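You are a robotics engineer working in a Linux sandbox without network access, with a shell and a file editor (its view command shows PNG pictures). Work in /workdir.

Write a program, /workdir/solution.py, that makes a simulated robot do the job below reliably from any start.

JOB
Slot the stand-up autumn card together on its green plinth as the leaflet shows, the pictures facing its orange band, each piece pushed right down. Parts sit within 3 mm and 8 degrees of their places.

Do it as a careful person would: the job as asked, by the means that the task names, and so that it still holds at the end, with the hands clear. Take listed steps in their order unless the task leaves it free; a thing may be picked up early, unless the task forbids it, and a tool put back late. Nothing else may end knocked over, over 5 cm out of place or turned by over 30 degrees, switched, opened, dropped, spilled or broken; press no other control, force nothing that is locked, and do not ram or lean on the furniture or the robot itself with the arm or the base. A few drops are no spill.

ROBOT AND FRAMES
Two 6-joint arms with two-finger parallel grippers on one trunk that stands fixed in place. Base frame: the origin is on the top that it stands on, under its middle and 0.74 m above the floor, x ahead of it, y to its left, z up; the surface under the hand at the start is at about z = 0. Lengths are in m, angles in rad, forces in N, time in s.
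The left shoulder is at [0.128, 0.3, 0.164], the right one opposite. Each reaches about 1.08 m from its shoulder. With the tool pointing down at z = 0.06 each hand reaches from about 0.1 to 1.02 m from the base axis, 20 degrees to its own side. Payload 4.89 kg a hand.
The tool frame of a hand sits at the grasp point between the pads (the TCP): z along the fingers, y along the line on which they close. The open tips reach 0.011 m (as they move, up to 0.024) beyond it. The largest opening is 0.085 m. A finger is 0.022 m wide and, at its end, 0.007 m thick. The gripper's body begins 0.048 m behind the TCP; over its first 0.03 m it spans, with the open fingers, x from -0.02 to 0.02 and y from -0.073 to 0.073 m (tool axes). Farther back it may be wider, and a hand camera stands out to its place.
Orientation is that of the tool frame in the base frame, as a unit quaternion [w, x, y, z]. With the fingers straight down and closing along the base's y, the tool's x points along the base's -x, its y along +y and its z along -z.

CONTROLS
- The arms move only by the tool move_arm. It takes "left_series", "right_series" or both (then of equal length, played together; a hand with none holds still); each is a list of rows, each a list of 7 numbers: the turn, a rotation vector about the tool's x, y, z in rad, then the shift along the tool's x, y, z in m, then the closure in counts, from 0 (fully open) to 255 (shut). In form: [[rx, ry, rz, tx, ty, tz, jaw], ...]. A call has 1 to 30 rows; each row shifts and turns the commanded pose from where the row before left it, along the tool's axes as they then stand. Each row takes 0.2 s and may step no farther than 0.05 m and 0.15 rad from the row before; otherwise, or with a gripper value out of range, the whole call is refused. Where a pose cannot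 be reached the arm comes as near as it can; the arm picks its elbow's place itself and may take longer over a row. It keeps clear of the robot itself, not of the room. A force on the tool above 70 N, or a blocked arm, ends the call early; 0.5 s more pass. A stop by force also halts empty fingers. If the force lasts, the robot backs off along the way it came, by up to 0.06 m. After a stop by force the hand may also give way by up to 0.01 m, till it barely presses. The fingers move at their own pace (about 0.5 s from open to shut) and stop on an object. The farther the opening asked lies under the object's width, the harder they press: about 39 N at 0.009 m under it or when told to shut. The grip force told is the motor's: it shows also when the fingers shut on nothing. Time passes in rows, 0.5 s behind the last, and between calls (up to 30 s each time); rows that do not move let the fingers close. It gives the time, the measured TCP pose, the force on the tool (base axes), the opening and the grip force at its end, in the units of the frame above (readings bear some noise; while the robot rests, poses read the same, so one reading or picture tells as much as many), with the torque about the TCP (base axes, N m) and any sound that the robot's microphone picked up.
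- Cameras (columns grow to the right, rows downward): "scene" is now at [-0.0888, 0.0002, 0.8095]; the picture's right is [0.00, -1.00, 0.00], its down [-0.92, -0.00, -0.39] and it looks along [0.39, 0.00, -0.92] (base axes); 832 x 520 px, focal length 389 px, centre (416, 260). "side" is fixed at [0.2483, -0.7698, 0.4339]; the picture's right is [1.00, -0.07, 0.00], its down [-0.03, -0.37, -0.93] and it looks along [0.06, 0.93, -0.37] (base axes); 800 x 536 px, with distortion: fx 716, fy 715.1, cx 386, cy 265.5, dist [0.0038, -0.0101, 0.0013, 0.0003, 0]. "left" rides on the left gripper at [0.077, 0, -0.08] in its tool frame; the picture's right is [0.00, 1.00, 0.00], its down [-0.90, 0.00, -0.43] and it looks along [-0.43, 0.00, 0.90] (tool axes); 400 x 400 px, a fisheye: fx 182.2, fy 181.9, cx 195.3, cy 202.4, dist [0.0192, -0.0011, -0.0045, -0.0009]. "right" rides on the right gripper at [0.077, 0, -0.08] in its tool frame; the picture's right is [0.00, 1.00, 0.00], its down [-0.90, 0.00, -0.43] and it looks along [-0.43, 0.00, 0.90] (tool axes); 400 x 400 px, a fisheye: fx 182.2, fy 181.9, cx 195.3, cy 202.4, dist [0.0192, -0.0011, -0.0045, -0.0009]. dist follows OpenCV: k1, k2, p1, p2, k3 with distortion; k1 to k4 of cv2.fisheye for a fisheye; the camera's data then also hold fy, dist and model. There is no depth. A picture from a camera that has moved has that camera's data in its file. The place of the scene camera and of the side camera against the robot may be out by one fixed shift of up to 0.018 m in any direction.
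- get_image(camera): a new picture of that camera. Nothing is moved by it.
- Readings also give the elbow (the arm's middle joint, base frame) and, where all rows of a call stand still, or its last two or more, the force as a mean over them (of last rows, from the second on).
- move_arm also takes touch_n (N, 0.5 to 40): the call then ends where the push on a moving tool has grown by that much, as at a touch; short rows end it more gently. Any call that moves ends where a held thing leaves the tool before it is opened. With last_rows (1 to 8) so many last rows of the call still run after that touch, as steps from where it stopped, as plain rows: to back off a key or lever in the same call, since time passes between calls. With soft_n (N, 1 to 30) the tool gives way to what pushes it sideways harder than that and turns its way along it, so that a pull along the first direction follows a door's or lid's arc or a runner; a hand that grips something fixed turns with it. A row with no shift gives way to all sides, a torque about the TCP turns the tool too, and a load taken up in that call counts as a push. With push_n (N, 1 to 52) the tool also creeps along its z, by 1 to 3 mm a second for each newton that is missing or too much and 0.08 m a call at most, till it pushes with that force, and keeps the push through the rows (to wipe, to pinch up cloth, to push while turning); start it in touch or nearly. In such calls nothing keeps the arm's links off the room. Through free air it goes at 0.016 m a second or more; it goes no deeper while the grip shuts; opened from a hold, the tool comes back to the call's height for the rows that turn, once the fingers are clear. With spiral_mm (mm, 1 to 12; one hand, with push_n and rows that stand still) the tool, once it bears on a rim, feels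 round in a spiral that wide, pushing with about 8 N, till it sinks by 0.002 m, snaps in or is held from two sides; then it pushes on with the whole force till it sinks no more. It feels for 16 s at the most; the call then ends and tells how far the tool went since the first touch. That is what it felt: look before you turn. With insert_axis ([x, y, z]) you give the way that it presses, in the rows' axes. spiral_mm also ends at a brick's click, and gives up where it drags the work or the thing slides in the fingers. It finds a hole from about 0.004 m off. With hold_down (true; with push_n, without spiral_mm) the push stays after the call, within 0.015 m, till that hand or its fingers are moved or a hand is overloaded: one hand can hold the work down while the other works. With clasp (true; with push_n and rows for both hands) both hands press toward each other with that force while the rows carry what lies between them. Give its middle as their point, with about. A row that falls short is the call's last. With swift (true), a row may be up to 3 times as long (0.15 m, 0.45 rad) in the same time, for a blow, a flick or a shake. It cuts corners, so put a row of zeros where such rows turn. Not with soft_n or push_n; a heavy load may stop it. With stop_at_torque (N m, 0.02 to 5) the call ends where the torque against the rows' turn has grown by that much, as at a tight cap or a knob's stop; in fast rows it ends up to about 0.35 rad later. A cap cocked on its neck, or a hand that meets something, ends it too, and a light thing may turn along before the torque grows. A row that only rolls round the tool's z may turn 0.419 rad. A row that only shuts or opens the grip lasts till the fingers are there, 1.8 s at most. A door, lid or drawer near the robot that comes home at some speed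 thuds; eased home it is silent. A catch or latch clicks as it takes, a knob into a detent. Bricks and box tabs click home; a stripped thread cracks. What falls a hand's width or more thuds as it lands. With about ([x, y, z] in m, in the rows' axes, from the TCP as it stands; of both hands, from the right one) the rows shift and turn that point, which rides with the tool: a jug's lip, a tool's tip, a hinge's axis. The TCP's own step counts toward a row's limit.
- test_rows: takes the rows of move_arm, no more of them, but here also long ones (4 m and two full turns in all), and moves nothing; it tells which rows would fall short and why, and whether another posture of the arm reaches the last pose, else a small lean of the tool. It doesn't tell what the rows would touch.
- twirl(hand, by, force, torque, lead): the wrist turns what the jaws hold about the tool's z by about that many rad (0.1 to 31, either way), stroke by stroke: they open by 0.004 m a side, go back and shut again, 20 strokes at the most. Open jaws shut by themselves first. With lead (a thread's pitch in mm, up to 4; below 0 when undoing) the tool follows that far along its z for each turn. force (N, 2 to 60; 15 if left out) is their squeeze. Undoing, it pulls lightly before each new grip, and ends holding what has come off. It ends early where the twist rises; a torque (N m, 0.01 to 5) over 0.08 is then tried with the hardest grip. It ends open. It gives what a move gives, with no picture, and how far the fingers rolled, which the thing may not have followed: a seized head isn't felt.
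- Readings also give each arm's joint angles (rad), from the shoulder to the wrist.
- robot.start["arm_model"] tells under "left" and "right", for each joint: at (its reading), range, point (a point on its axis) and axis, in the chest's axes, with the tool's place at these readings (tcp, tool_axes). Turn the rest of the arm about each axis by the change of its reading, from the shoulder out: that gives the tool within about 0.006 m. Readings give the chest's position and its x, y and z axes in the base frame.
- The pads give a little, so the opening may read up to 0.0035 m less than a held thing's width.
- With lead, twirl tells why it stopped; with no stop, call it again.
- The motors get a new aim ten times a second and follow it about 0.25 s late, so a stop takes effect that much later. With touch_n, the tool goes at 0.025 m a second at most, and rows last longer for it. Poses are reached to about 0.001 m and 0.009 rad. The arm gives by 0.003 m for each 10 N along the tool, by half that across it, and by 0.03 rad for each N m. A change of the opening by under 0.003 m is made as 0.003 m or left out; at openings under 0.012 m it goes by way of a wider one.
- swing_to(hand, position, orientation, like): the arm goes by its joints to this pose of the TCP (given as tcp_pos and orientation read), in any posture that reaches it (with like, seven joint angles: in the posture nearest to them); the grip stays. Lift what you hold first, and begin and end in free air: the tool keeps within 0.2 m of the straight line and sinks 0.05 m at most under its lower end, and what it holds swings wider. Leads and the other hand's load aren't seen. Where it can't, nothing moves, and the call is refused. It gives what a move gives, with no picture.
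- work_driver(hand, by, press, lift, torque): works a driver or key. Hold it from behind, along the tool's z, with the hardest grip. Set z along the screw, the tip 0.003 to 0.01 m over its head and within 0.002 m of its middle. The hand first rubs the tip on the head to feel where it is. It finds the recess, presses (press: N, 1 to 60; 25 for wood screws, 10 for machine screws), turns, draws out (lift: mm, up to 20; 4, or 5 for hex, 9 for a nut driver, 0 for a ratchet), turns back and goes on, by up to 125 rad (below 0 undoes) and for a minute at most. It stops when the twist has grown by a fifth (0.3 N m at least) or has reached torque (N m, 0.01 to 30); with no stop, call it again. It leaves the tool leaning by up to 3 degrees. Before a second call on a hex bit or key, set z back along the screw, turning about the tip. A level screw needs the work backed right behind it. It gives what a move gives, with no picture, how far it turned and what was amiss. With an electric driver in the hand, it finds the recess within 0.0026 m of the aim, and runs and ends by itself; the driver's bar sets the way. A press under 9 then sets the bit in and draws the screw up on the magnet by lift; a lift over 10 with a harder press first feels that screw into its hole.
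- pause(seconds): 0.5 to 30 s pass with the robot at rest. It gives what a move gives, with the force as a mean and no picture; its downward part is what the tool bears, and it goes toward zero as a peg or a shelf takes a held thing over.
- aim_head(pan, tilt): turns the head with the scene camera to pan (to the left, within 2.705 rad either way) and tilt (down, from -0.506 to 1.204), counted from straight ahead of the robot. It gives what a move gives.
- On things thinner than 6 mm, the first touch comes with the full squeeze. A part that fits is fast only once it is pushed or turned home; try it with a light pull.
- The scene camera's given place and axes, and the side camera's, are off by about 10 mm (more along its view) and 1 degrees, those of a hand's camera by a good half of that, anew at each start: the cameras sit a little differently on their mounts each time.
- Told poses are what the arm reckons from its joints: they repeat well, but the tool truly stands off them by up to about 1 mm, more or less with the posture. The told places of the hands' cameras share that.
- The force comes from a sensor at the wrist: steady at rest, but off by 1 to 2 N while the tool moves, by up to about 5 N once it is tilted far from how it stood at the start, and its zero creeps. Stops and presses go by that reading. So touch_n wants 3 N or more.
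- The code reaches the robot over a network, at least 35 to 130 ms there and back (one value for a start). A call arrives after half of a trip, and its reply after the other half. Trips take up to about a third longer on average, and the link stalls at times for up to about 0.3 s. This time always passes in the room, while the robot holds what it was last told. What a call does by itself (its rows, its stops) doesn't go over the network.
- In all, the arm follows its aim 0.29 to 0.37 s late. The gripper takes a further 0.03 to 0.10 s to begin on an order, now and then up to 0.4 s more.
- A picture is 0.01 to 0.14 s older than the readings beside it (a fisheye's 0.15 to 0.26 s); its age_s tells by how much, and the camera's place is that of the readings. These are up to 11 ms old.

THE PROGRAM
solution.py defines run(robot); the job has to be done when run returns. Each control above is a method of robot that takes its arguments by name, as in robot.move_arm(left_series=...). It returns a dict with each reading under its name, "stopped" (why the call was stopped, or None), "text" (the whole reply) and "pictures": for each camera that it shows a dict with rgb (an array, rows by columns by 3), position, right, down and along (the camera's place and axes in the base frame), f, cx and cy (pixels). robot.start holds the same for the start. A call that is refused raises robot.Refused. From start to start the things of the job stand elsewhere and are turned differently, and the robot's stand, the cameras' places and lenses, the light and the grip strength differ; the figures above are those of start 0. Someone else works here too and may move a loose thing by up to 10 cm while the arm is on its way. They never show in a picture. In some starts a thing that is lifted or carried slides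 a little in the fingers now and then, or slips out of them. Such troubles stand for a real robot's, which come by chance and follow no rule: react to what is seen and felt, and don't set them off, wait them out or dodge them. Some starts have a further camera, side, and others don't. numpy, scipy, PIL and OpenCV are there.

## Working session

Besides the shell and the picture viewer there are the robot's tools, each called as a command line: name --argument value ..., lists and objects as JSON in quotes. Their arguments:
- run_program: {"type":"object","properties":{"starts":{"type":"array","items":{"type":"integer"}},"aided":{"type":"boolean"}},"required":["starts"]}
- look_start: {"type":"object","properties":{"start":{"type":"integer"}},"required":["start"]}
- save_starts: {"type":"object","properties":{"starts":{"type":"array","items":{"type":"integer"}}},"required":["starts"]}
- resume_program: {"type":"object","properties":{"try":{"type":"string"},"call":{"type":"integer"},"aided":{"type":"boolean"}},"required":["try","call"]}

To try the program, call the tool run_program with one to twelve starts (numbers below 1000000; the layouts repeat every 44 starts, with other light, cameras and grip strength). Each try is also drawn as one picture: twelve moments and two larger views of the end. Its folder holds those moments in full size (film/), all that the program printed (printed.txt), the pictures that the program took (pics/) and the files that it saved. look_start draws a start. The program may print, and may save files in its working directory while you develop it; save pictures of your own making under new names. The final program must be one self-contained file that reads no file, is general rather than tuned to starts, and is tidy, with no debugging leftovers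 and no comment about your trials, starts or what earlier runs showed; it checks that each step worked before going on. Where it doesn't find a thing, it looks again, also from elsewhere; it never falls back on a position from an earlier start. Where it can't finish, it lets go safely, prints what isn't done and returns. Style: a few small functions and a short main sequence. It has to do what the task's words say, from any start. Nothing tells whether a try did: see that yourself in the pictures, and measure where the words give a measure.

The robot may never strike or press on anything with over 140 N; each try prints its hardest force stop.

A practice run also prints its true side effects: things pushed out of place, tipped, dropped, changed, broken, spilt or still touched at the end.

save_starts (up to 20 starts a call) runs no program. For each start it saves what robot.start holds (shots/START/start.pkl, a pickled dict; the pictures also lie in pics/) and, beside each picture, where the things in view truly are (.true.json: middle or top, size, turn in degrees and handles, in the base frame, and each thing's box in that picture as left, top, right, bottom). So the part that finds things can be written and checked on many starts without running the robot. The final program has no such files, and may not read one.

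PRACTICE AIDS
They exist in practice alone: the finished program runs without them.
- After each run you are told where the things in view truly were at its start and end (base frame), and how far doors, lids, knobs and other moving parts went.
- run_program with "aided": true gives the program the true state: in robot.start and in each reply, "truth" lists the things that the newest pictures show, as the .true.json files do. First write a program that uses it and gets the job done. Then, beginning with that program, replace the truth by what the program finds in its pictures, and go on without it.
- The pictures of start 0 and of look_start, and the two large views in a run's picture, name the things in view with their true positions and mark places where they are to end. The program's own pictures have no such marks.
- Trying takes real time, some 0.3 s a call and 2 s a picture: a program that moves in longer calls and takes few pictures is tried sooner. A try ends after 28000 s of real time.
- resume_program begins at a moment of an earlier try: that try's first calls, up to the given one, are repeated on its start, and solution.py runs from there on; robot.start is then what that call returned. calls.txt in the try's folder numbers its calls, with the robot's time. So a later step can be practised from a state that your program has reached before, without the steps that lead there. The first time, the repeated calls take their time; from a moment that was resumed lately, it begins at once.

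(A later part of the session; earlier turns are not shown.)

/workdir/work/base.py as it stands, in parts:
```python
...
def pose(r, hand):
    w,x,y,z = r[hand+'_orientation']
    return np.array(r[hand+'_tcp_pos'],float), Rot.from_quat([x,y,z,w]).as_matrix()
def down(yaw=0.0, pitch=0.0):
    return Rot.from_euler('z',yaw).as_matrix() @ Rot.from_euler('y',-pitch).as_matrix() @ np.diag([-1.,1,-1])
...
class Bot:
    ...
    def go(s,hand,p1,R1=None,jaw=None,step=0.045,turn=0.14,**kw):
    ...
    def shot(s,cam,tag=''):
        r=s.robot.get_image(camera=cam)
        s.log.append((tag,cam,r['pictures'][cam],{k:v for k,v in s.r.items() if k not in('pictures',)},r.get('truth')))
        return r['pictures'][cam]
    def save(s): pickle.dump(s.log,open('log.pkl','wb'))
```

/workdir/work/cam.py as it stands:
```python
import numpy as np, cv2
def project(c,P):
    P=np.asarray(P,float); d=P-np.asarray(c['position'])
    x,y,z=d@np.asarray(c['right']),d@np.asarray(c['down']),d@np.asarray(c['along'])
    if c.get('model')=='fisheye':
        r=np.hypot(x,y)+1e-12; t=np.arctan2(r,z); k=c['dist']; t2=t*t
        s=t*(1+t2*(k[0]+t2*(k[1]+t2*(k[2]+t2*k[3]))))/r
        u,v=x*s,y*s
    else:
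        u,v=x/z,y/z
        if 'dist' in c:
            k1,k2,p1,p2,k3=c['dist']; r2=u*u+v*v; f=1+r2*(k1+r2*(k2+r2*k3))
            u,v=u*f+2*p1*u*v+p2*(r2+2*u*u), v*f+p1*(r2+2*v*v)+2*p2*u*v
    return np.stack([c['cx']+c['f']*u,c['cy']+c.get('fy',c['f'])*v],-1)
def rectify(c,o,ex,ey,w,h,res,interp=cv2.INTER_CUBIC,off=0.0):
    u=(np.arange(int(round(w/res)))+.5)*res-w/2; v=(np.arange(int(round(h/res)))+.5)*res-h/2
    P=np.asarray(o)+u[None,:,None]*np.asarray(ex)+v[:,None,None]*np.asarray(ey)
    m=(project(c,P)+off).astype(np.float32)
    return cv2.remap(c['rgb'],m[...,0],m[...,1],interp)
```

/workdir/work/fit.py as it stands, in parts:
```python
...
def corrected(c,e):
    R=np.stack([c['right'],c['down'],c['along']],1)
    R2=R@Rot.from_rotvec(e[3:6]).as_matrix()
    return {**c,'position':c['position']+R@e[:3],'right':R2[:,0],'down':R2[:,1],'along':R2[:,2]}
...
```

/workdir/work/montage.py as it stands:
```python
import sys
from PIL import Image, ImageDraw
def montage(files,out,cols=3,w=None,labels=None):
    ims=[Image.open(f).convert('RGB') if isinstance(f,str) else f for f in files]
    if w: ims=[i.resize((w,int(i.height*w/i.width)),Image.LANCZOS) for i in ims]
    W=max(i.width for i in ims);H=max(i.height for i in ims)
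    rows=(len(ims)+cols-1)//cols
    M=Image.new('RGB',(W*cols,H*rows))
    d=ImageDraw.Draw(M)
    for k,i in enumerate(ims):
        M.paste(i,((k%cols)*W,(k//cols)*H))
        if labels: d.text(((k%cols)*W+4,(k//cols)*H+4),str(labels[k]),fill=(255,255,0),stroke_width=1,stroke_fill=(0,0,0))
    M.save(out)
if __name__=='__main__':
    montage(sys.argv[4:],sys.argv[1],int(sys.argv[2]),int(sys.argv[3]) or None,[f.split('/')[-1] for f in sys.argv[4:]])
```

View /workdir/work/a.png

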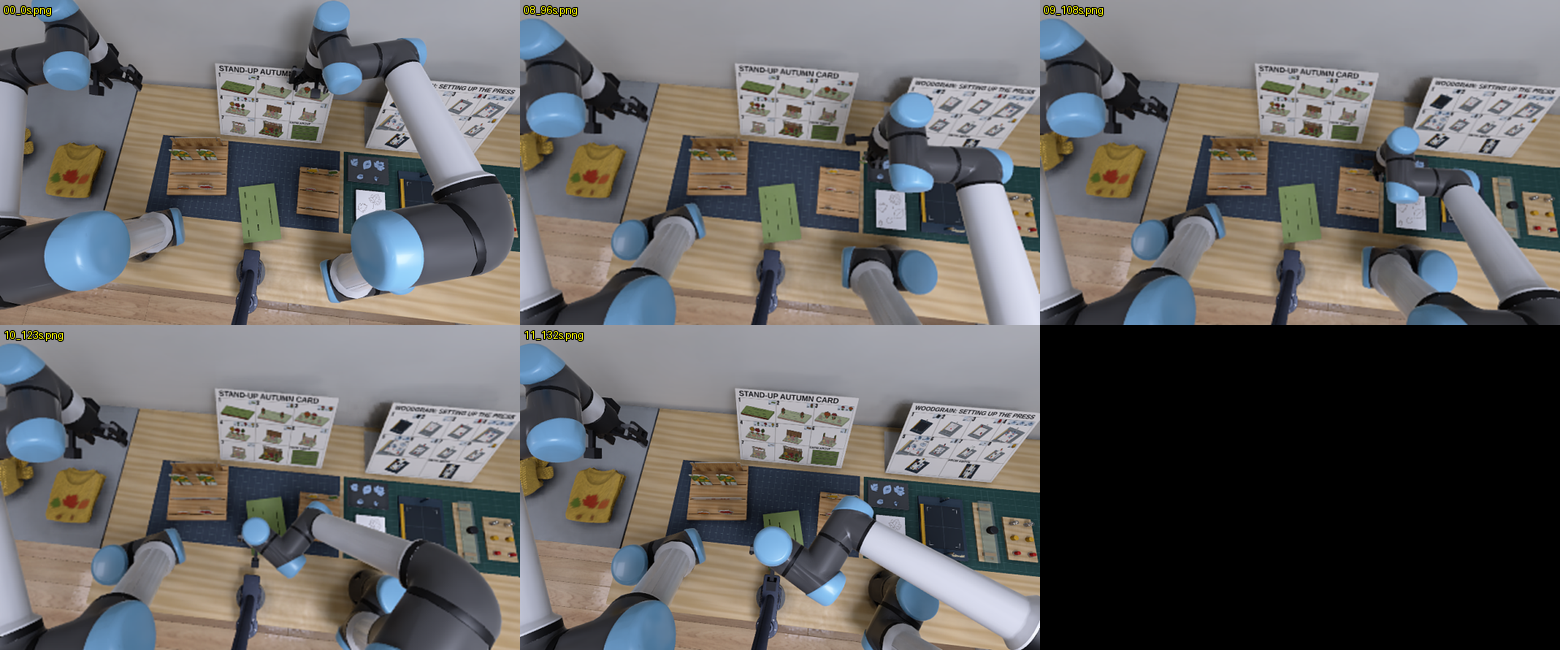

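```bash
cd /workdir && cat > work/kin.py <<'EOF'
import numpy as np
from scipy.spatial.transform import Rotation as Rot
BASE=np.array([0.06,-0.42,0.164]); UP=np.array([0,0,1.])
LOW=np.array([-2.967,-1.658,0.035,-1.152,-2.967,-3.054]); HIGH=np.array([2.967,1.955,2.862,4.765,2.967,3.054])
def mirror(side): return np.array([1,-1. if side=='left' else 1,1])
def ik(side,p,R):
    m=mirror(side); x,z=R[:,0]*m,R[:,2]*m
    w=p*m-0.242*z-BASE; r=np.hypot(w[0],w[1])
    if r<0.135: return None
    q1=np.arctan2(w[1],w[0])-np.arcsin(0.134/r)
    e=np.array([np.cos(q1),np.sin(q1),0]); n=np.array([-e[1],e[0],0])
    a=np.cross(z,n); a/=np.linalg.norm(a)
    u,v=(w-0.1*a)@e,(w-0.1*a)[2]
    c=(u*u+v*v-0.425**2-0.392**2)/(2*0.425*0.392)
    if abs(c)>1: return None
    q3=np.arccos(c); q2=np.arctan2(u,v)-np.arctan2(0.392*np.sin(q3),0.425+0.392*c)
    return np.array([q1,q2,q3,q2+q3+np.arctan2(a[2],a@e),np.arccos(z@n),np.arctan2(np.cross(-a,x)@z,-a@x)])
def chain(side,q):
    e=np.array([np.cos(q[0]),np.sin(q[0]),0]); n=np.array([-e[1],e[0],0])
    d=lambda t:np.sin(t)*e+np.cos(t)*UP
    el=BASE+0.425*d(q[1]); w1=el+0.392*d(q[1]+q[2]); a=d(q[1]+q[2]-q[3]+np.pi/2)
    z=np.cos(q[4])*n+np.sin(q[4])*np.cross(n,a)
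    x=-np.cos(q[5])*a+np.sin(q[5])*np.cross(z,-a)
    w2=w1+0.134*n; w3=w2+0.1*a; p=w3+0.242*z
    m=mirror(side); x,z=x*m,z*m
    return dict(n=n*m,sh=BASE*m,el=el*m,w1=w1*m,w2=w2*m,w3=w3*m,a=a*m,p=p*m,R=np.stack([x,np.cross(z,x),z],1))
def fk(side,q): c=chain(side,q); return c['p'],c['R']
def joints(r,side): return np.delete(np.array(r[side+'_joint angles']),2)
EOF
python3 -c "
import sys; sys.path.insert(0,'work')
from kin import *; from base import pose; import pickle
np.set_printoptions(precision=2,suppress=True,linewidth=160)
for f in ('006_start6','005_start0'):
  L=pickle.load(open(f'runs/{f}/log.pkl','rb'))
  Rc=None
  for tag,cam,c,r,_ in L[::2]:
    q=joints(r,cam); p,R=fk(cam,q); p1,R1=pose(r,cam)
    C=np.stack([c['right'],c['down'],c['along']],1)
    print(cam,(p-p1)*1e3,Rot.from_matrix(R.T@R1).as_rotvec()*1e3,(ik(cam,p1,R1)-q)*1e3,(R.T@(c['position']-p1))*1e3, (R.T@C)[:,2]*1e3,(R.T@C)[0,0]*1e3)
"
cat > work/exp5.py <<'EOF'
np.set_printoptions(precision=3,suppress=True,linewidth=160)
def run(robot):
    b=Bot(robot); rng=np.random.default_rng(0); out=[]
    for h in('left','right'):
        p,R=pose(b.r,h); b.go(h,[p[0],p[1],0.38]); b.go(h,[0.38,0.42 if h=='left' else -0.42,0.38])
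    b.go('left',[0.3,0.7,0.38])
    def test(h,p1,R1):
        p,R=pose(b.r,h)
        try: r=robot.test_rows(**{h+'_series':[[*map(float,Rot.from_matrix(R.T@R1).as_rotvec()),*map(float,R.T@(p1-p)),180]]})
        except robot.Refused as e: r={'text':'REFUSED '+str(e)}
        return r
    r=test('right',np.array([0.3,0,0.1]),down()); print(r)
    r=test('right',np.array([0.15,-0.3,0.1]),down()); print(r)
    r=test('right',np.array([0.0,0,0.1]),down()); print(r)
    r=test('right',np.array([0.2,0.55,0.1]),down()); print(r)
    r=test('right',np.array([0.1,0.3,0.1]),down()); print(r)
    r=test('right',np.array([0.3,0,0.1]),down(3)); print(r)
    r=test('right',np.array([0.3,0,0.1]),down(-3)); print(r)
    # the mast, seen from the hand
    for p,yaw,pitch in (([0.0,-0.2,0.25],1.57,0.9),([0.25,0.0,0.25],2.9,0.9),([0.0,-0.2,0.5],1.57,1.1),([0.2,0.0,0.5],2.9,1.1)):
        b.go('right',[0.3,-0.15,0.4],down(1.57)); b.go('right',p,down(yaw,pitch)); b.r=robot.pause(seconds=0.5); print(pose(b.r,'right')[0]); b.shot('right')
    b.save()
EOF
cat work/base.py work/exp5.py > solution.py
```

```text
right [0.02 0.7  0.16] [0.64 1.74 2.01] [-1.27 -0.64  0.85 -1.42 -0.87  0.74] [ 77.48  -0.28 -79.02] [-429.45    0.74  903.15] 1.480809212887992
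right [-0.44  0.53  0.73] [1.18 1.97 0.72] [-0.36  1.15  0.48  0.61  2.05  0.36] [ 77.63   0.08 -79.47] [-429.74    1.21  902.91] 2.348619122269369
right [ 0.05 -0.25 -0.18] [-0.59 -0.78 -0.78] [ 0.17  0.4  -1.36 -1.81 -0.48 -0.62] [ 76.87   0.8  -79.32] [-431.41   -0.18  902.22] 3.1991914976519173
right [-0.02  0.44  0.47] [3.47 0.01 1.21] [-0.54  1.11 -1.09 -3.44  0.08  0.66] [ 76.91  -0.53 -79.21] [-429.83    0.21  903.  ] 1.7039906418012072
right [ 0.37 -0.38  0.57] [-1.26  1.74  0.02] [ 0.27  0.68  1.48  3.58 -1.61  0.3 ] [ 76.44  -0.73 -79.75] [-428.33    1.03  903.72] 2.075082522301789
right [0.05 0.05 0.05] [ 0.51 -1.38  1.03] [ 0.32 -0.36  1.14  2.09  0.66  1.35] [ 77.63  -0.25 -79.09] [-431.36    1.27  902.1 ] 2.0304670431418814
right [-0.21  0.01 -0.3 ] [-1.17 -1.32 -0.68] [-0.74 -0.97  0.25  0.73 -0.83 -1.37] [ 77.48  -0.39 -78.67] [-431.18    1.88  902.23] 1.773314622272862
right [-0.22 -0.09 -0.4 ] [0.41 0.16 1.43] [ 0.03  0.29 -1.46 -1.58 -0.17  1.39] [ 76.15  -0.37 -79.62] [-429.      0.1   903.27] 1.199737969834014
right [-0.12  0.28 -0.16] [-0.28  0.37  0.7 ] [-1.9  -1.66 -0.04 -1.73 -1.32 -0.92] [ 77.98  -0.23 -79.54] [-430.13    1.6   902.79] 0.8204011239158973
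left [0.45 0.13 0.18] [-2.27 -0.31  1.2 ] [ 0.81  0.5  -0.28 -1.76  0.87 -0.78] [ 76.96  -0.23 -80.09] [-431.63    0.87  901.96] 1.3459273203008557
left [0.15 0.24 0.13] [-1.   -0.27 -0.31] [2.53 0.36 0.44 1.32 1.7  2.75] [ 76.58   0.33 -80.21] [-430.84    2.19  902.42] 0.5533172373536352
right [ 0.02  0.1  -0.07] [-0.66 -0.66  0.36] [-0.21 -0.47  0.81  1.43 -0.26 -0.26] [ 78.14  -0.34 -79.76] [-431.97   -0.3   901.91] -0.9750459737008152
right [ 0.48 -0.1   0.02] [-0.73 -0.94 -0.37] [ 0.66 -0.59  1.51  1.97  0.23 -0.24] [ 77.8   -0.3  -80.01] [-431.62    0.12  902.04] 0.8460752165067105
right [ 0.69 -0.22  0.46] [-0.73  1.29  0.13] [ 0.54 -0.55  1.14 -0.52 -0.83  0.84] [ 77.8   -0.55 -80.07] [-430.03   -0.7   902.81] -0.11478682721132852
right [-0.51  0.04 -0.23] [-0.6   0.63  0.12] [-1.04  0.09 -1.31 -1.51 -1.35 -0.64] [ 78.14  -0.05 -79.95] [-431.35   -1.05  902.13] -1.143676032145145
right [ 0.33 -0.36 -0.14] [-1.12  0.2  -1.45] [ 0.49 -0.44  0.09 -0.12 -0.82 -1.15] [ 78.33  -0.3  -79.93] [-430.26    1.31  902.69] 0.8135639146928685
right [0.01 0.1  0.11] [-0.99  0.23  0.26] [-0.44 -0.3   0.89  1.29 -1.11 -0.38] [ 77.88   0.02 -79.7 ] [-430.75   -0.1   902.55] -0.475855191352917
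right [ 0.04  0.39 -0.07] [-0.5 -0.3 -0.9] [-0.57 -0.75  1.35  1.42 -0.5  -1.69] [ 77.93  -0.02 -79.79] [-430.88   -1.19  902.37] -0.5018383011912708
right [-0.27  0.58  0.34] [ 2.22  0.59 -0.6 ] [-0.55  0.63 -0.25 -0.98  1.48 -0.63] [ 77.85  -0.18 -79.95] [-430.58   -2.58  902.56] -1.2100258364877803
```

run_program --starts '[6]'

```text
start 6: the program ran to its end; ended at 33 s after 28 calls; force stops 0; side effects: none; picture: runs/009_start6/film.png
truly, at the start (base frame, m): green slotted plinth middle [0.312, 0.058, 0.007], turned 41.0 degrees; yellow birch leaf cut-out middle [0.438, -0.132, 0.046], turned -81.0 degrees; red maple leaf cut-out middle [0.243, 0.281, 0.044], turned -86.0 degrees; green beech leaf cut-out middle [0.45, -0.207, 0.047], turned -81.0 degrees; acorn cut-out middle [0.3, -0.154, 0.029], turned -81.0 degrees; acorn cut-out middle [0.381, -0.218, 0.029], turned -81.0 degrees; pumpkin cut-out middle [0.237, 0.371, 0.031], turned -86.0 degrees; toadstool cut-out middle [0.369, -0.143, 0.031], turned -81.0 degrees; woodgrain backdrop middle [0.419, 0.339, 0.053], turned -86.0 degrees; tree panel middle [0.357, 0.39, 0.063], turned -86.0 degrees; tree panel middle [0.365, 0.29, 0.063], turned -86.0 degrees; greeting banner middle [0.3, 0.33, 0.02], turned -86.0 degrees; leaflet middle [0.603, 0.039, 0.133], turned -94.0 degrees; large slotted holder middle [0.33, 0.332, 0.008], turned -86.0 degrees; small slotted holder middle [0.375, -0.178, 0.008], turned -81.0 degrees; blue birch mask middle [0.446, -0.318, 0.016], turned -65.0 degrees
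truly, at the end (base frame, m): green slotted plinth middle [0.312, 0.058, 0.007], turned 41.0 degrees; yellow birch leaf cut-out middle [0.438, -0.132, 0.046], turned -81.0 degrees; red maple leaf cut-out middle [0.243, 0.281, 0.044], turned -86.0 degrees; green beech leaf cut-out middle [0.45, -0.207, 0.047], turned -81.0 degrees; acorn cut-out middle [0.3, -0.154, 0.029], turned -81.0 degrees; acorn cut-out middle [0.381, -0.218, 0.029], turned -81.0 degrees; pumpkin cut-out middle [0.237, 0.371, 0.031], turned -86.0 degrees; toadstool cut-out middle [0.369, -0.143, 0.031], turned -81.0 degrees; woodgrain backdrop middle [0.419, 0.339, 0.053], turned -86.0 degrees; tree panel middle [0.357, 0.39, 0.063], turned -86.0 degrees; tree panel middle [0.365, 0.29, 0.063], turned -86.0 degrees; greeting banner middle [0.3, 0.33, 0.02], turned -86.0 degrees; folded yellow t-shirt middle [0.307, 0.785, 0.031], turned -89.0 degrees; folded yellow t-shirt middle [0.31, 0.789, 0.01], turned -91.0 degrees
{'stopped': None, 'text': 'every row is in reach', 'every row is in reach': '', 'pictures': {}}
{'stopped': None, 'text': "right hand would fall short: row 1 (row 1: the arm would meet the robot's body; short by 0.095 m and 0.0 rad; no clear posture reaches the last pose from here; it does with the tool turned by [-0.524, 0.0, 0.0] rad about the base axes)", 'right hand would fall short': "row 1 (row 1: the arm would meet the robot's body; short by 0.095 m and 0.0 rad; no clear posture reaches the last pose from here; it does with the tool turned by [-0.524, 0.0, 0.0] rad about the base axes)", 'pictures': {}}
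{'stopped': None, 'text': "right hand would fall short: row 1 (row 1: the arm would meet the robot's body; short by 0.044 m and 0.0 rad; no clear posture reaches the last pose from here; it does with the tool turned by [-0.367, 0.367, 0.0] rad about the base axes)", 'right hand would fall short': "row 1 (row 1: the arm would meet the robot's body; short by 0.044 m and 0.0 rad; no clear posture reaches the last pose from here; it does with the tool turned by [-0.367, 0.367, 0.0] rad about the base axes)", 'pictures': {}}
{'stopped': None, 'text': 'right hand would fall short: row 1 (row 1: the arm would meet the other arm; short by 0.387 m and 0.0 rad; no clear posture reaches the last pose from here)', 'right hand would fall short': 'row 1 (row 1: the arm would meet the other arm; short by 0.387 m and 0.0 rad; no clear posture reaches the last pose from here)', 'pictures': {}}
{'stopped': None, 'text': 'right hand would fall short: row 1 (row 1: the arm would meet the other arm; short by 0.11 m and 0.0 rad; no clear posture reaches the last pose from here)', 'right hand would fall short': 'row 1 (row 1: the arm would meet the other arm; short by 0.11 m and 0.0 rad; no clear posture reaches the last pose from here)', 'pictures': {}}
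{'stopped': None, 'text': 'every row is in reach', 'every row is in reach': '', 'pictures': {}}
{'stopped': None, 'text': 'right hand would fall short: row 1 (row 1: joint 6 at its end (1 is at the shoulder); short by 0.093 m and 0.559 rad; another posture of the arm reaches the last pose)', 'right hand would fall short': 'row 1 (row 1: joint 6 at its end (1 is at the shoulder); short by 0.093 m and 0.559 rad; another posture of the arm reaches the last pose)', 'pictures': {}}
[ 0.122 -0.177  0.311]
[ 0.251 -0.001  0.249]
[ 0.138 -0.176  0.454]
[ 0.2 -0.   0.5]
```

```bash
cd /workdir && cat runs/009*/printed.txt | cut -c1-900
```

```text
{'stopped': None, 'text': 'every row is in reach', 'every row is in reach': '', 'pictures': {}}
{'stopped': None, 'text': "right hand would fall short: row 1 (row 1: the arm would meet the robot's body; short by 0.095 m and 0.0 rad; no clear posture reaches the last pose from here; it does with the tool turned by [-0.524, 0.0, 0.0] rad about the base axes)", 'right hand would fall short': "row 1 (row 1: the arm would meet the robot's body; short by 0.095 m and 0.0 rad; no clear posture reaches the last pose from here; it does with the tool turned by [-0.524, 0.0, 0.0] rad about the base axes)", 'pictures': {}}
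{'stopped': None, 'text': "right hand would fall short: row 1 (row 1: the arm would meet the robot's body; short by 0.044 m and 0.0 rad; no clear posture reaches the last pose from here; it does with the tool turned by [-0.367, 0.367, 0.0] rad about the base axes)", 'right hand would fall short': "row 1 (row 1: the arm would meet the robot's body; short by 0.044 m and 0.0 rad; no clear posture reaches the last pose from here; it does with the tool turned by [-0.367, 0.367, 0.0] rad about the base axes)", 'pictures': {}}
{'stopped': None, 'text': 'right hand would fall short: row 1 (row 1: the arm would meet the other arm; short by 0.387 m and 0.0 rad; no clear posture reaches the last pose from here)', 'right hand would fall short': 'row 1 (row 1: the arm would meet the other arm; short by 0.387 m and 0.0 rad; no clear posture reaches the last pose from here)', 'pictures': {}}
{'stopped': None, 'text': 'right hand would fall short: row 1 (row 1: the arm would meet the other arm; short by 0.11 m and 0.0 rad; no clear posture reaches the last pose from here)', 'right hand would fall short': 'row 1 (row 1: the arm would meet the other arm; short by 0.11 m and 0.0 rad; no clear posture reaches the last pose from here)', 'pictures': {}}
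{'stopped': None, 'text': 'every row is in reach', 'every row is in reach': '', 'pictures': {}}
{'stopped': None, 'text': 'right hand would fall short: row 1 (row 1: joint 6 at its end (1 is at the shoulder); short by 0.093 m and 0.559 rad; another posture of the arm reaches the last pose)', 'right hand would fall short': 'row 1 (row 1: joint 6 at its end (1 is at the shoulder); short by 0.093 m and 0.559 rad; another posture of the arm reaches the last pose)', 'pictures': {}}
[ 0.122 -0.177  0.311]
[ 0.251 -0.001  0.249]
[ 0.138 -0.176  0.454]
[ 0.2 -0.   0.5]
```

```bash
cd /workdir && python3 -c "
import sys; sys.path.insert(0,'work')
from kin import *; from base import pose; import pickle
from montage import montage
from PIL import Image
np.set_printoptions(precision=2,suppress=True,linewidth=160)
t=np.radians(25.5); M=np.array([[0,-np.cos(t),-np.sin(t)],[1,0,0],[0,-np.sin(t),np.cos(t)]])
for f in ('006_start6','007_start6','005_start0'):
  L=pickle.load(open(f'runs/{f}/log.pkl','rb'))
  for tag,cam,c,r,_ in (L if f!='005_start0' else L[::4]):
    q=joints(r,cam); p,R=fk(cam,q); p1,R1=pose(r,cam)
    C=np.stack([c['right'],c['down'],c['along']],1); Rt=C@M.T
    pc=c['position']-Rt@[0.077,0,-0.08]
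    print(cam[0],p1*1e3,(pc-p1)*1e3,Rot.from_matrix(R1.T@Rt).as_rotvec()*1e3,Rot.from_matrix(R.T@Rt).as_rotvec()*1e3,q[5])
L=pickle.load(open('runs/009_start6/log.pkl','rb'))
montage([Image.fromarray(l[2]['rgb']) for l in L],'work/a.png',4)
"
```

```text
r [306.8  56.6 105.2] [-0.58 -0.17 -1.07] [-0.78 -0.57 -3.47] [-0.15  1.17 -1.46] 0.843
r [308.7  55.7 105. ] [-0.54 -0.46 -0.73] [-1.8  -1.52 -1.2 ] [-2.37 -2.51 -1.65] 0.138
r [310.9  53.3 105.9] [-0.39 -0.64 -0.59] [-1.4  -1.18 -3.07] [-0.22  0.79 -2.35] -0.572
r [314.6  53.  106. ] [-0.75 -0.6  -0.61] [ 0.25  0.74 -1.6 ] [ 1.1  -0.1  -2.44] -1.274
r [316.1  57.2 105.2] [-0.5  -0.79 -0.61] [ 2.33 -0.22 -2.4 ] [ 1.73 -0.99 -3.19] -1.972
r [307.6  57.6 105.7] [-0.76 -0.1  -0.76] [-0.18  0.18 -2.  ] [-1.44  1.82 -4.  ] 0.833
r [308.7  61.5 105.9] [-0.27 -0.36 -0.86] [-2.87  0.79 -2.93] [ 0.6   0.8  -1.72] 1.546
r [310.1  63.  105.8] [ 0.07 -0.57 -1.01] [-1.52  1.11 -3.56] [-2.09  1.82 -1.91] 2.238
r [320.8  48.3  68.7] [-0.18 -0.64 -0.45] [ 1.09  0.72 -2.1 ] [-0.17  2.46 -2.08] 1.672
r [335.2  31.8  59. ] [-0.36 -0.4  -0.6 ] [ 0.43  1.22 -2.31] [ 1.53  0.06 -1.27] 1.401
r [321.3  65.   69.8] [-0.38 -0.41 -0.83] [-0.94  0.46 -3.1 ] [-0.43 -0.92 -2.07] 0.115
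r [338.3  80.9  58.2] [-0.25 -0.51 -0.68] [-1.47  0.23 -3.25] [ 1.02 -0.15 -2.61] 0.082
r [ 376.2 -178.   154.4] [-0.64 -0.27 -1.16] [-0.06  0.55 -1.14] [-1.23 -0.76 -1.82] 0.14
r [ 375.2 -176.5  154.7] [-0.56 -0.73 -0.81] [ 0.79  0.64 -1.6 ] [ 0.34 -0.48 -1.45] -1.286
r [ 375.4 -179.7  155.1] [-0.21 -0.65 -0.63] [ 0.07  1.47 -2.67] [ 0.48  1.64 -1.23] 1.592
r [ 330.4 -186.2  161.6] [-0.43 -0.22 -0.75] [-1.85 -0.53 -0.37] [-2.32 -0.23 -0.56] 0.216
r [ 307.4 -188.4  146.7] [-0.58 -0.15 -0.95] [-1.12  0.04 -1.49] [-1.4   0.41 -0.8 ] 0.264
l [321.8 330.5 193.2] [ 0.23  0.47 -0.02] [-1.77 -0.94 -2.95] [-0.52 -0.62 -3.34] -0.093
l [330.9 323.6 193.2] [0.09 0.17 0.16] [ 1.9  -0.98 -2.5 ] [-0.37 -1.3  -1.3 ] 1.299
l [329.7 340.2 193.5] [0.45 0.29 0.15] [ 1.85  1.12 -2.26] [ 0.82  1.61 -2.16] -1.522
l [329.1 331.8 198.7] [0.32 0.57 0.36] [-1.15 -0.05 -0.25] [-2.15 -0.32 -0.56] -0.141
l [307.6 330.1 185.8] [0.39 0.31 0.25] [-0.86  1.98 -1.15] [-3.32 -1.25 -1.13] -0.229
r [ 368.4 -143.2  139.6] [-0.38 -0.79 -0.7 ] [ 0.19  0.96 -2.42] [-1.43  2.27 -1.68] 1.81
r [ 367.9 -143.8   75.7] [-0.32 -0.65 -0.99] [-1.77  1.18 -2.58] [-1.7   0.79 -3.83] 1.815
r [ 368.5 -143.4   51.3] [-0.18 -0.68 -0.99] [ 0.41  0.99 -0.76] [ 1.7   1.58 -1.85] 1.819
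r [ 368.6 -143.5   51.3] [-0.25 -0.58 -0.89] [-1.29  2.32 -0.85] [ 1.51  1.61 -1.94] 1.819
r [ 368.4 -143.5  140.3] [-0.2  -0.61 -0.79] [ 0.94  0.15 -2.44] [-0.    0.92 -1.69] 1.813
r [362.3  38.9 139.9] [-0.56 -0.31 -0.64] [-0.66  1.02 -1.69] [-1.24 -0.42 -2.02] 0.04
r [361.4  38.9  65.2] [-0.47 -0.58 -0.92] [-1.66 -0.33 -2.15] [-0.79  0.28 -1.66] 0.031
r [362.   39.1  51.2] [-0.57 -0.26 -0.74] [-1.37 -1.39 -1.85] [-0.48  0.22 -1.36] 0.031
r [418.  -23.8 265.8] [-0.72 -0.43 -0.7 ] [ 0.59 -0.96  0.58] [-0.07 -1.62  0.94] 0.618
r [547.8 -90.  251.3] [-0.67 -0.64 -0.49] [ 1.51 -0.78 -0.01] [0.78 0.51 0.12] 0.36
r [508.5 -21.  180.5] [-1.01 -0.19 -0.89] [0.09 0.09 0.63] [-1.03  0.29 -0.82] 0.503
r [481.4  48.4 130.8] [-0.61 -0.16 -0.68] [ 1.57 -0.16  1.42] [ 1.07 -0.46  0.51] 0.644
```

View /workdir/work/a.png

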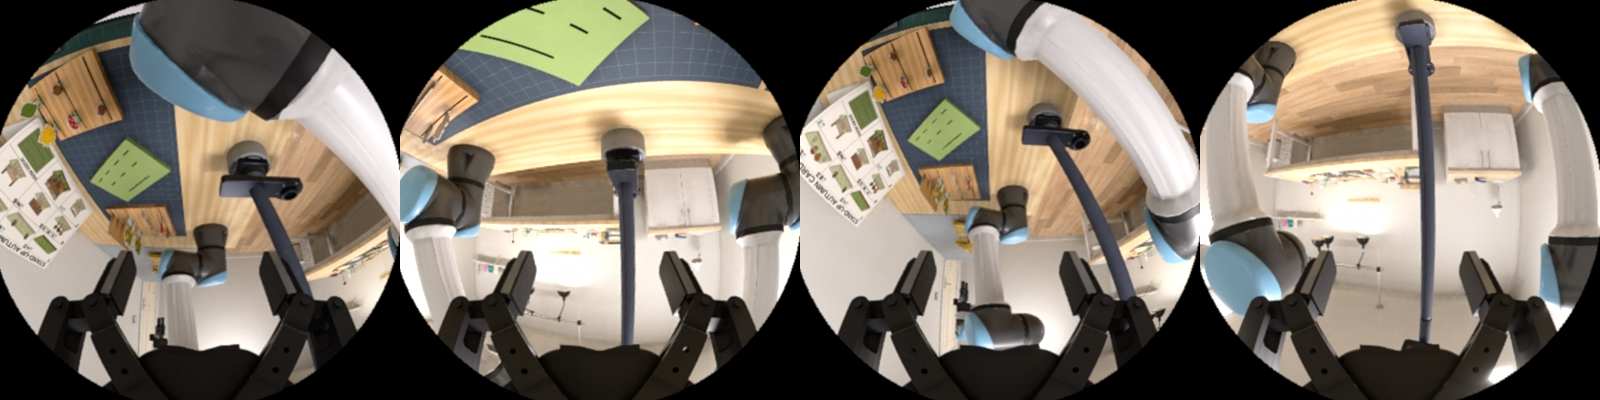

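```bash
cd /workdir && python3 -c "
import sys; sys.path.insert(0,'work')
from fit import *; import pickle
from montage import montage
from PIL import Image
x=pickle.load(open('work/cal6.pkl','rb'))
L=pickle.load(open('runs/009_start6/log.pkl','rb'))
ims=[]
for i in (0,2):
    im=rectify(corrected(L[i][2],x[3:]),[-0.05,0,0.3],[1,0,0],[0,0,-1],0.5,0.7,0.0014).copy()
    for g in np.arange(-0.3,0.21,0.1): u=int((g+0.3)/0.0014); im[:,min(u,im.shape[1]-1)]=(255,0,0) if abs(g)<1e-6 else (255,255,0)
    for g in np.arange(0,0.61,0.1): im[int((0.65-g)/0.0014)]=(255,255,0)
    ims.append(Image.fromarray(im))
montage(ims,'work/a.png',2)
"
```

```text
(no output)
```

View /workdir/work/a.png

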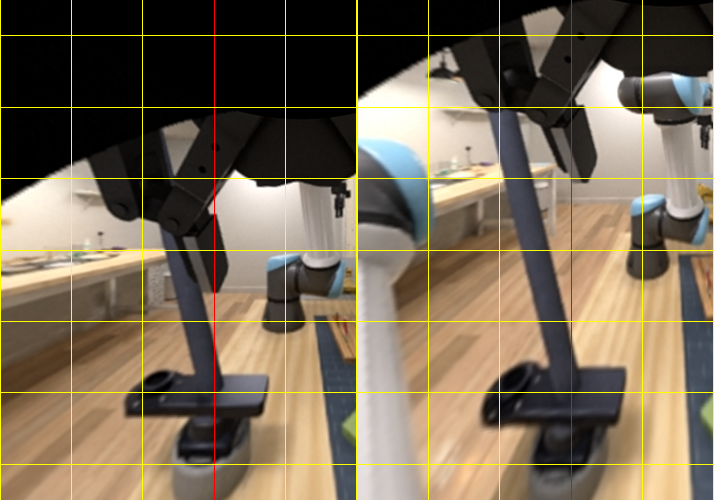

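```bash
mkdir -p /workdir/work/src && cd /workdir/work/src && cat > a_geo.py <<'EOF'
"""Slots the stand-up autumn card together on its plinth, in the order of the leaflet."""
import itertools

import cv2
import numpy as np
from scipy.ndimage import gaussian_filter1d
from scipy.optimize import least_squares
from scipy.spatial.distance import cdist
from scipy.spatial.transform import Rotation

X, Y, Z = np.eye(3)


class Trouble(Exception):
    """A step did not work."""


# ---------------------------------------------------------------- poses (4 x 4 matrices)

def frame(at=(0, 0, 0), turn=(0, 0, 0)):
    pose = np.eye(4)
    pose[:3, :3] = Rotation.from_rotvec(turn).as_matrix()
    pose[:3, 3] = at
    return pose


def axes_frame(at, x, z):
    pose = np.eye(4)
    pose[:3] = np.stack([x, np.cross(z, x), z, at], 1)
    return pose


def moved(pose, shift):
    return frame(shift) @ pose


def apply(pose, points):
    return np.asarray(points) @ pose[:3, :3].T + pose[:3, 3]


def between(a, b):
    """Turn and shift that lead from pose a to pose b, in the axes of a."""
    step = np.linalg.inv(a) @ b
    return Rotation.from_matrix(step[:3, :3]).as_rotvec(), step[:3, 3]


def line_to(a, b, stride=0.04):
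    turn, shift = between(a, b)
    count = int(max(np.linalg.norm(shift) / stride, np.linalg.norm(turn) / 0.14)) + 1
    return [a @ frame(shift * t, turn * t) for t in np.arange(1, count + 1) / count]


def unit(v):
    return v / (np.linalg.norm(v, axis=-1, keepdims=True) + 1e-12)


def pointing_down(at, yaw=0.0, pitch=0.0):
    return frame(at, yaw * Z) @ frame(turn=(np.pi + pitch) * Y)

EOF
cat > c_kin.py <<'EOF'

# ---------------------------------------------------------------- the robot's body

SHOULDER = np.array([0.06, -0.42, 0.164])
UPPER, FORE, OFFSET, WRIST, HAND = 0.425, 0.392, 0.134, 0.1, 0.242
JOINT_LOW = np.array([-2.9, -1.6, 0.25, -1.1, 0.3, -3.02])
JOINT_HIGH = np.array([2.9, 1.9, 2.82, 4.7, 2.85, 3.02])
MIRROR = {"left": np.array([1, -1, 1]), "right": np.array([1, 1, 1])}
TIP = 0.024
LENS = axes_frame([0.077, 0, -0.08], Y, np.array([-0.4305, 0, 0.9026]))


def joints_for(side, pose):
    """Joint angles that reach the pose with the elbow up, or None."""
    x, z, at = (pose[:3, i] * MIRROR[side] for i in (0, 2, 3))
    wrist = at - HAND * z - SHOULDER
    radius = np.hypot(*wrist[:2])
    if radius <= OFFSET:
        return None
    pan = np.arctan2(wrist[1], wrist[0]) - np.arcsin(OFFSET / radius)
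    out, across = np.array([[np.cos(pan), np.sin(pan), 0], [-np.sin(pan), np.cos(pan), 0]])
    link = unit(np.cross(z, across))
    u, v = (wrist - WRIST * link) @ out, (wrist - WRIST * link)[2]
    bend = (u * u + v * v - UPPER ** 2 - FORE ** 2) / (2 * UPPER * FORE)
    if abs(bend) > 1:
        return None
    elbow = np.arccos(bend)
    lift = np.arctan2(u, v) - np.arctan2(FORE * np.sin(elbow), UPPER + FORE * bend)
    q = np.array([pan, lift, elbow, lift + elbow + np.arctan2(link[2], link @ out),
                  np.arccos(z @ across), np.arctan2(np.cross(x, link) @ z, -link @ x)])
    return q if np.all((JOINT_LOW < q) & (q < JOINT_HIGH)) else None


def rod(a, b, radius, count):
    """A rod as a row of balls (x, y, z, radius)."""
    return np.c_[np.linspace(a, b, count), np.full(count, radius)]


def posture(side, q):
    """Tool pose, balls round the shoulder and upper arm, and balls round forearm and wrist."""
    out, across = np.array([[np.cos(q[0]), np.sin(q[0]), 0], [-np.sin(q[0]), np.cos(q[0]), 0]])
    upper, fore, link = (np.sin(a) * out + np.cos(a) * Z
                         for a in (q[1], q[1] + q[2], q[1] + q[2] - q[3] + np.pi / 2))
    z = np.cos(q[4]) * across + np.sin(q[4]) * np.cross(across, link)
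    x = -np.cos(q[5]) * link - np.sin(q[5]) * np.cross(z, link)
    elbow = SHOULDER + UPPER * upper
    first = elbow + FORE * fore
    second = first + OFFSET * across
    third = second + WRIST * link
    near = np.vstack([rod(SHOULDER - 0.13 * Z, SHOULDER + 0.02 * Z, 0.065, 4),
                      rod(SHOULDER + 0.05 * across, SHOULDER + 0.155 * across, 0.062, 4),
                      rod(SHOULDER + 0.138 * across + 0.05 * upper, elbow + 0.138 * across, 0.052, 10),
                      rod(elbow + 0.02 * across, elbow + 0.15 * across, 0.06, 4)])
    far = np.vstack([rod(elbow + 0.06 * fore, first, 0.042, 9), rod(first - 0.015 * across, second, 0.042, 5),
                     rod(second - 0.01 * link, third, 0.042, 4), rod(third - 0.02 * z, third + 0.12 * z, 0.042, 5)])
    flip = np.append(MIRROR[side], 1)
    return axes_frame(*(v * MIRROR[side] for v in (third + HAND * z, x, z))), near * flip, far * flip


def tip_reach(opening):
    """How far the fingertips stand beyond the tool point at this opening."""
    return TIP - 0.013 * (opening / 0.085) ** 2.5


def hand_balls(opening):
    """Balls round the gripper and its camera, in the tool frame."""
    half, tip = opening / 2, tip_reach(opening)
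    finger = [(x, half + y, tip - z, r) for x in (-0.006, 0.006)
              for y, z, r in ((0.003, 0.005, 0.005), (0.005, 0.016, 0.007), (0.008, 0.03, 0.009))]
    finger += [(0, half + 0.013, tip - 0.046, 0.016), (0, 0.032 + half * 0.55, tip - 0.063, 0.016),
               (0, 0.04 + half * 0.3, -0.065, 0.02)]
    body = [(0, 0, -0.09, 0.042), (0.05, 0, -0.11, 0.02), (0.082, 0, -0.092, 0.025)]
    return np.vstack([finger, np.array(finger) * [1, -1, 1, 1], body])


def carry_balls(pose, balls):
    return np.c_[apply(pose, balls[:, :3]), balls[:, 3]]


def gap(a, b):
    return (cdist(a[:, :3], b[:, :3]) - a[:, 3:] - b[:, 3]).min() if len(a) and len(b) else np.inf


MAST = np.vstack([rod([0, 0, 0], [0, 0, 0.05], 0.05, 2), rod([-0.1, 0, 0.1], [0.055, 0, 0.1], 0.028, 7),
                  rod([-0.01, 0, 0.12], [-0.15, 0, 0.74], 0.022, 24),
                  rod([-0.11, -0.05, 0.81], [-0.11, 0.05, 0.81], 0.06, 3)])

EOF
cd /workdir && cat > work/exp6.py <<'EOF'
def run(robot):
    b=Bot(robot); rng=np.random.default_rng(0); out=[]
    for h in('left','right'):
        p,R=pose(b.r,h); b.go(h,[p[0],p[1],0.38]); b.go(h,[0.38,0.42 if h=='left' else -0.42,0.38],jaw=180)
    def test(h,p1,R1):
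        p,R=pose(b.r,h)
        try: t=robot.test_rows(**{h+'_series':[[*map(float,Rot.from_matrix(R.T@R1).as_rotvec()),0,0,0,180],[0,0,0,*map(float,R1.T@(p1-p)),180]]})['text']
        except robot.Refused as e: t='REFUSED '+str(e)
        out.append((h,p,R1,p1,t,{k:v for k,v in b.r.items() if 'joint' in k}))
    for h,sg in (('left',1),('right',-1)):
        for p0 in ([0.33,0.2*sg,0.16],[0.25,0.1*sg,0.16]):
            b.go(h,[p0[0],p0[1],0.3]); b.go(h,p0)
            for k in range(30):
                tilt=rng.uniform(-0.6,0.6)*(k%2)
                test(h,np.array([0.06,0.42*sg,0])+np.r_[rng.uniform(-0.04,0.1),-sg*rng.uniform(0,0.1),rng.uniform(0.03,0.25)],down(rng.uniform(-2,2),tilt))
            for k in range(10):
                test(h,np.r_[rng.uniform(-0.08,0.03),rng.uniform(-0.05,0.05),rng.uniform(0.03,0.25)],down(rng.uniform(-2,2),0))
        b.go(h,[0.3,0.2*sg,0.38]); b.go(h,[0.38,0.42*sg,0.38])
    b.go('right',[0.33,-0.1,0.38]); b.go('right',[0.3,0,0.16])
    for lp in ([0.38,0.42,0.38],[0.3,0.7,0.38],[0.15,0.78,0.38]):
        b.go('left',lp)
        for k in range(20):
            test('right',np.r_[rng.uniform(0.05,0.3),rng.uniform(0.25,0.42),rng.uniform(0.03,0.25)],down(rng.uniform(-1,2.5),0))
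    pickle.dump(out,open('probe.pkl','wb'))
EOF
cat work/base.py work/exp6.py > solution.py
```

```text
(no output)
```

run_program --starts '[3]' --aided true

```text
start 3: the program ran to its end; ended at 50 s after 241 calls; force stops 0; side effects: none; picture: runs/010_start3/film.png
truly, at the start (base frame, m): green slotted plinth middle [0.22, -0.027, 0.007], turned -39.0 degrees; yellow birch leaf cut-out middle [0.435, -0.255, 0.046], turned -103.0 degrees; red maple leaf cut-out middle [0.227, 0.235, 0.044], turned -105.0 degrees; green beech leaf cut-out middle [0.419, -0.329, 0.047], turned -103.0 degrees; acorn cut-out middle [0.299, -0.224, 0.029], turned -103.0 degrees; acorn cut-out middle [0.35, -0.314, 0.029], turned -103.0 degrees; pumpkin cut-out middle [0.251, 0.322, 0.031], turned -105.0 degrees; toadstool cut-out middle [0.367, -0.24, 0.031], turned -103.0 degrees; woodgrain backdrop middle [0.413, 0.231, 0.053], turned -105.0 degrees; tree panel middle [0.371, 0.3, 0.063], turned -105.0 degrees; tree panel middle [0.345, 0.203, 0.063], turned -105.0 degrees; greeting banner middle [0.297, 0.263, 0.02], turned -105.0 degrees; leaflet middle [0.613, -0.043, 0.133], turned -91.0 degrees; small slotted holder middle [0.359, -0.275, 0.008], turned -103.0 degrees; blue birch mask middle [0.446, -0.418, 0.016], turned -65.0 degrees; blue large acorn mask middle [0.388, -0.438, 0.016], turned -105.0 degrees
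truly, at the end (base frame, m): green slotted plinth middle [0.22, -0.027, 0.007], turned -39.0 degrees; yellow birch leaf cut-out middle [0.435, -0.255, 0.046], turned -103.0 degrees; red maple leaf cut-out middle [0.227, 0.235, 0.044], turned -105.0 degrees; green beech leaf cut-out middle [0.419, -0.329, 0.047], turned -103.0 degrees; acorn cut-out middle [0.299, -0.224, 0.029], turned -103.0 degrees; acorn cut-out middle [0.35, -0.314, 0.029], turned -103.0 degrees; pumpkin cut-out middle [0.251, 0.322, 0.031], turned -105.0 degrees; toadstool cut-out middle [0.367, -0.24, 0.031], turned -103.0 degrees; woodgrain backdrop middle [0.413, 0.231, 0.053], turned -105.0 degrees; tree panel middle [0.371, 0.3, 0.063], turned -105.0 degrees; tree panel middle [0.345, 0.203, 0.063], turned -105.0 degrees; greeting banner middle [0.297, 0.263, 0.02], turned -105.0 degrees; large slotted holder middle [0.326, 0.255, 0.008], turned -105.0 degrees; leaflet middle [0.613, -0.043, 0.133], turned -91.0 degrees; small slotted holder middle [0.359, -0.275, 0.008], turned -103.0 degrees; folded yellow t-shirt middle [0.307, 0.685, 0.031], turned -89.0 degrees
```

```bash
cd /workdir && cat > work/probe.py <<'EOF'
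import pickle,re,glob
for f in ('a_geo','c_kin'): exec(open(f'work/src/{f}.py').read())
np.set_printoptions(precision=3,suppress=True,linewidth=160)
from collections import defaultdict
JOINT_LOW-=0.1; JOINT_HIGH+=0.1
out=pickle.load(open(glob.glob('runs/010*/probe.pkl')[0],'rb')); D=defaultdict(list)
for h,p,R,p1,t,J in out:
    m=re.search(r'row (\d): (.*?); short by ([\d.]+) m and ([\d.]+)',t)
    why=m.group(2) if m else 'ok'
    if m and m.group(1)=='1': continue
    s=float(m.group(3)) if m else 0
    T=np.eye(4); T[:3,:3]=R; T[:3,3]=p1-s*unit(p1-p)
    q=joints_for(h,T)
    if q is None: D[why].append(None); continue
    _,near,far=posture(h,q); assert np.allclose(_,T,atol=1e-6)
    hb=carry_balls(T,hand_balls(0.025)); o='left' if h=='right' else 'right'
    To,n2,f2=posture(o,np.delete(J[o+'_joint angles'],2)); other=np.vstack([n2,f2,carry_balls(To,hand_balls(0.025))])
    al=np.vstack([near,far,hb])
    g=dict(hand_near=gap(hb,near),wrist_near=gap(far[9:],near),hand_fore=gap(hb,far[:11]),mast=gap(al,MAST),other=gap(al,other))
    k=min(g,key=g.get); D[(why,k)].append(round(g[k]*1e3))
for k,v in D.items(): print(k,sorted(v) if None not in v else v)
EOF
python3 work/probe.py
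```

```text
("the arm would meet the robot's body", 'hand_near') [3, 5, 7, 8, 8, 8, 8, 9, 9, 9, 10, 10, 10, 10, 11, 11, 11, 11, 11, 11, 12, 12, 12, 12, 12, 13, 13, 14, 14, 14, 14, 15, 16, 16, 17, 17, 18, 18, 18, 18, 18, 19, 19, 20, 21, 21, 21, 21, 22, 22, 23, 24, 24, 25, 26, 26, 27, 27, 27, 27, 27, 27, 27, 27, 27, 27, 27, 27, 27, 27, 27, 28, 28, 28, 29, 29, 29, 29, 29, 29, 29, 29, 29, 29, 29, 29, 29, 29, 30, 30, 30, 31, 31, 31, 31, 31, 31, 31, 31, 31, 31, 31, 31, 32, 32, 32, 32, 32, 32, 32, 32, 32, 33, 33]
("the arm would meet the robot's body", 'wrist_near') [33, 33, 33, 34]
("the arm would meet the robot's body", 'mast') [-25, -23, -17, -15, -11, -10, -10, -10, -9, -9, -9, -9, -9, -8, -7, -7, -7, -7, -7, -4, -2, -2, -2, -2, 0, 1, 1, 2, 2, 3, 4, 4, 4, 5, 5, 5, 6, 7]
('joint 6 at its end (1 is at the shoulder)', 'mast') [13, 47]
("the arm can't take that pose from this posture", 'hand_near') [14]
('ok', 'hand_near') [26]
('the arm would meet the other arm', 'other') [-7, -5, -5, -5, -4, -3, -2, 0, 2, 3, 4, 6, 8, 8, 10, 10, 10, 12, 12, 12, 13, 13, 16, 16, 17, 17, 18, 19, 19, 19, 19, 20, 20, 20, 21, 21, 22, 22, 23, 23, 25, 25, 25, 30, 30, 31, 32, 34, 37, 37, 37, 41, 42, 42, 50]
('ok', 'other') [-3, 21, 22, 31, 37]
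```

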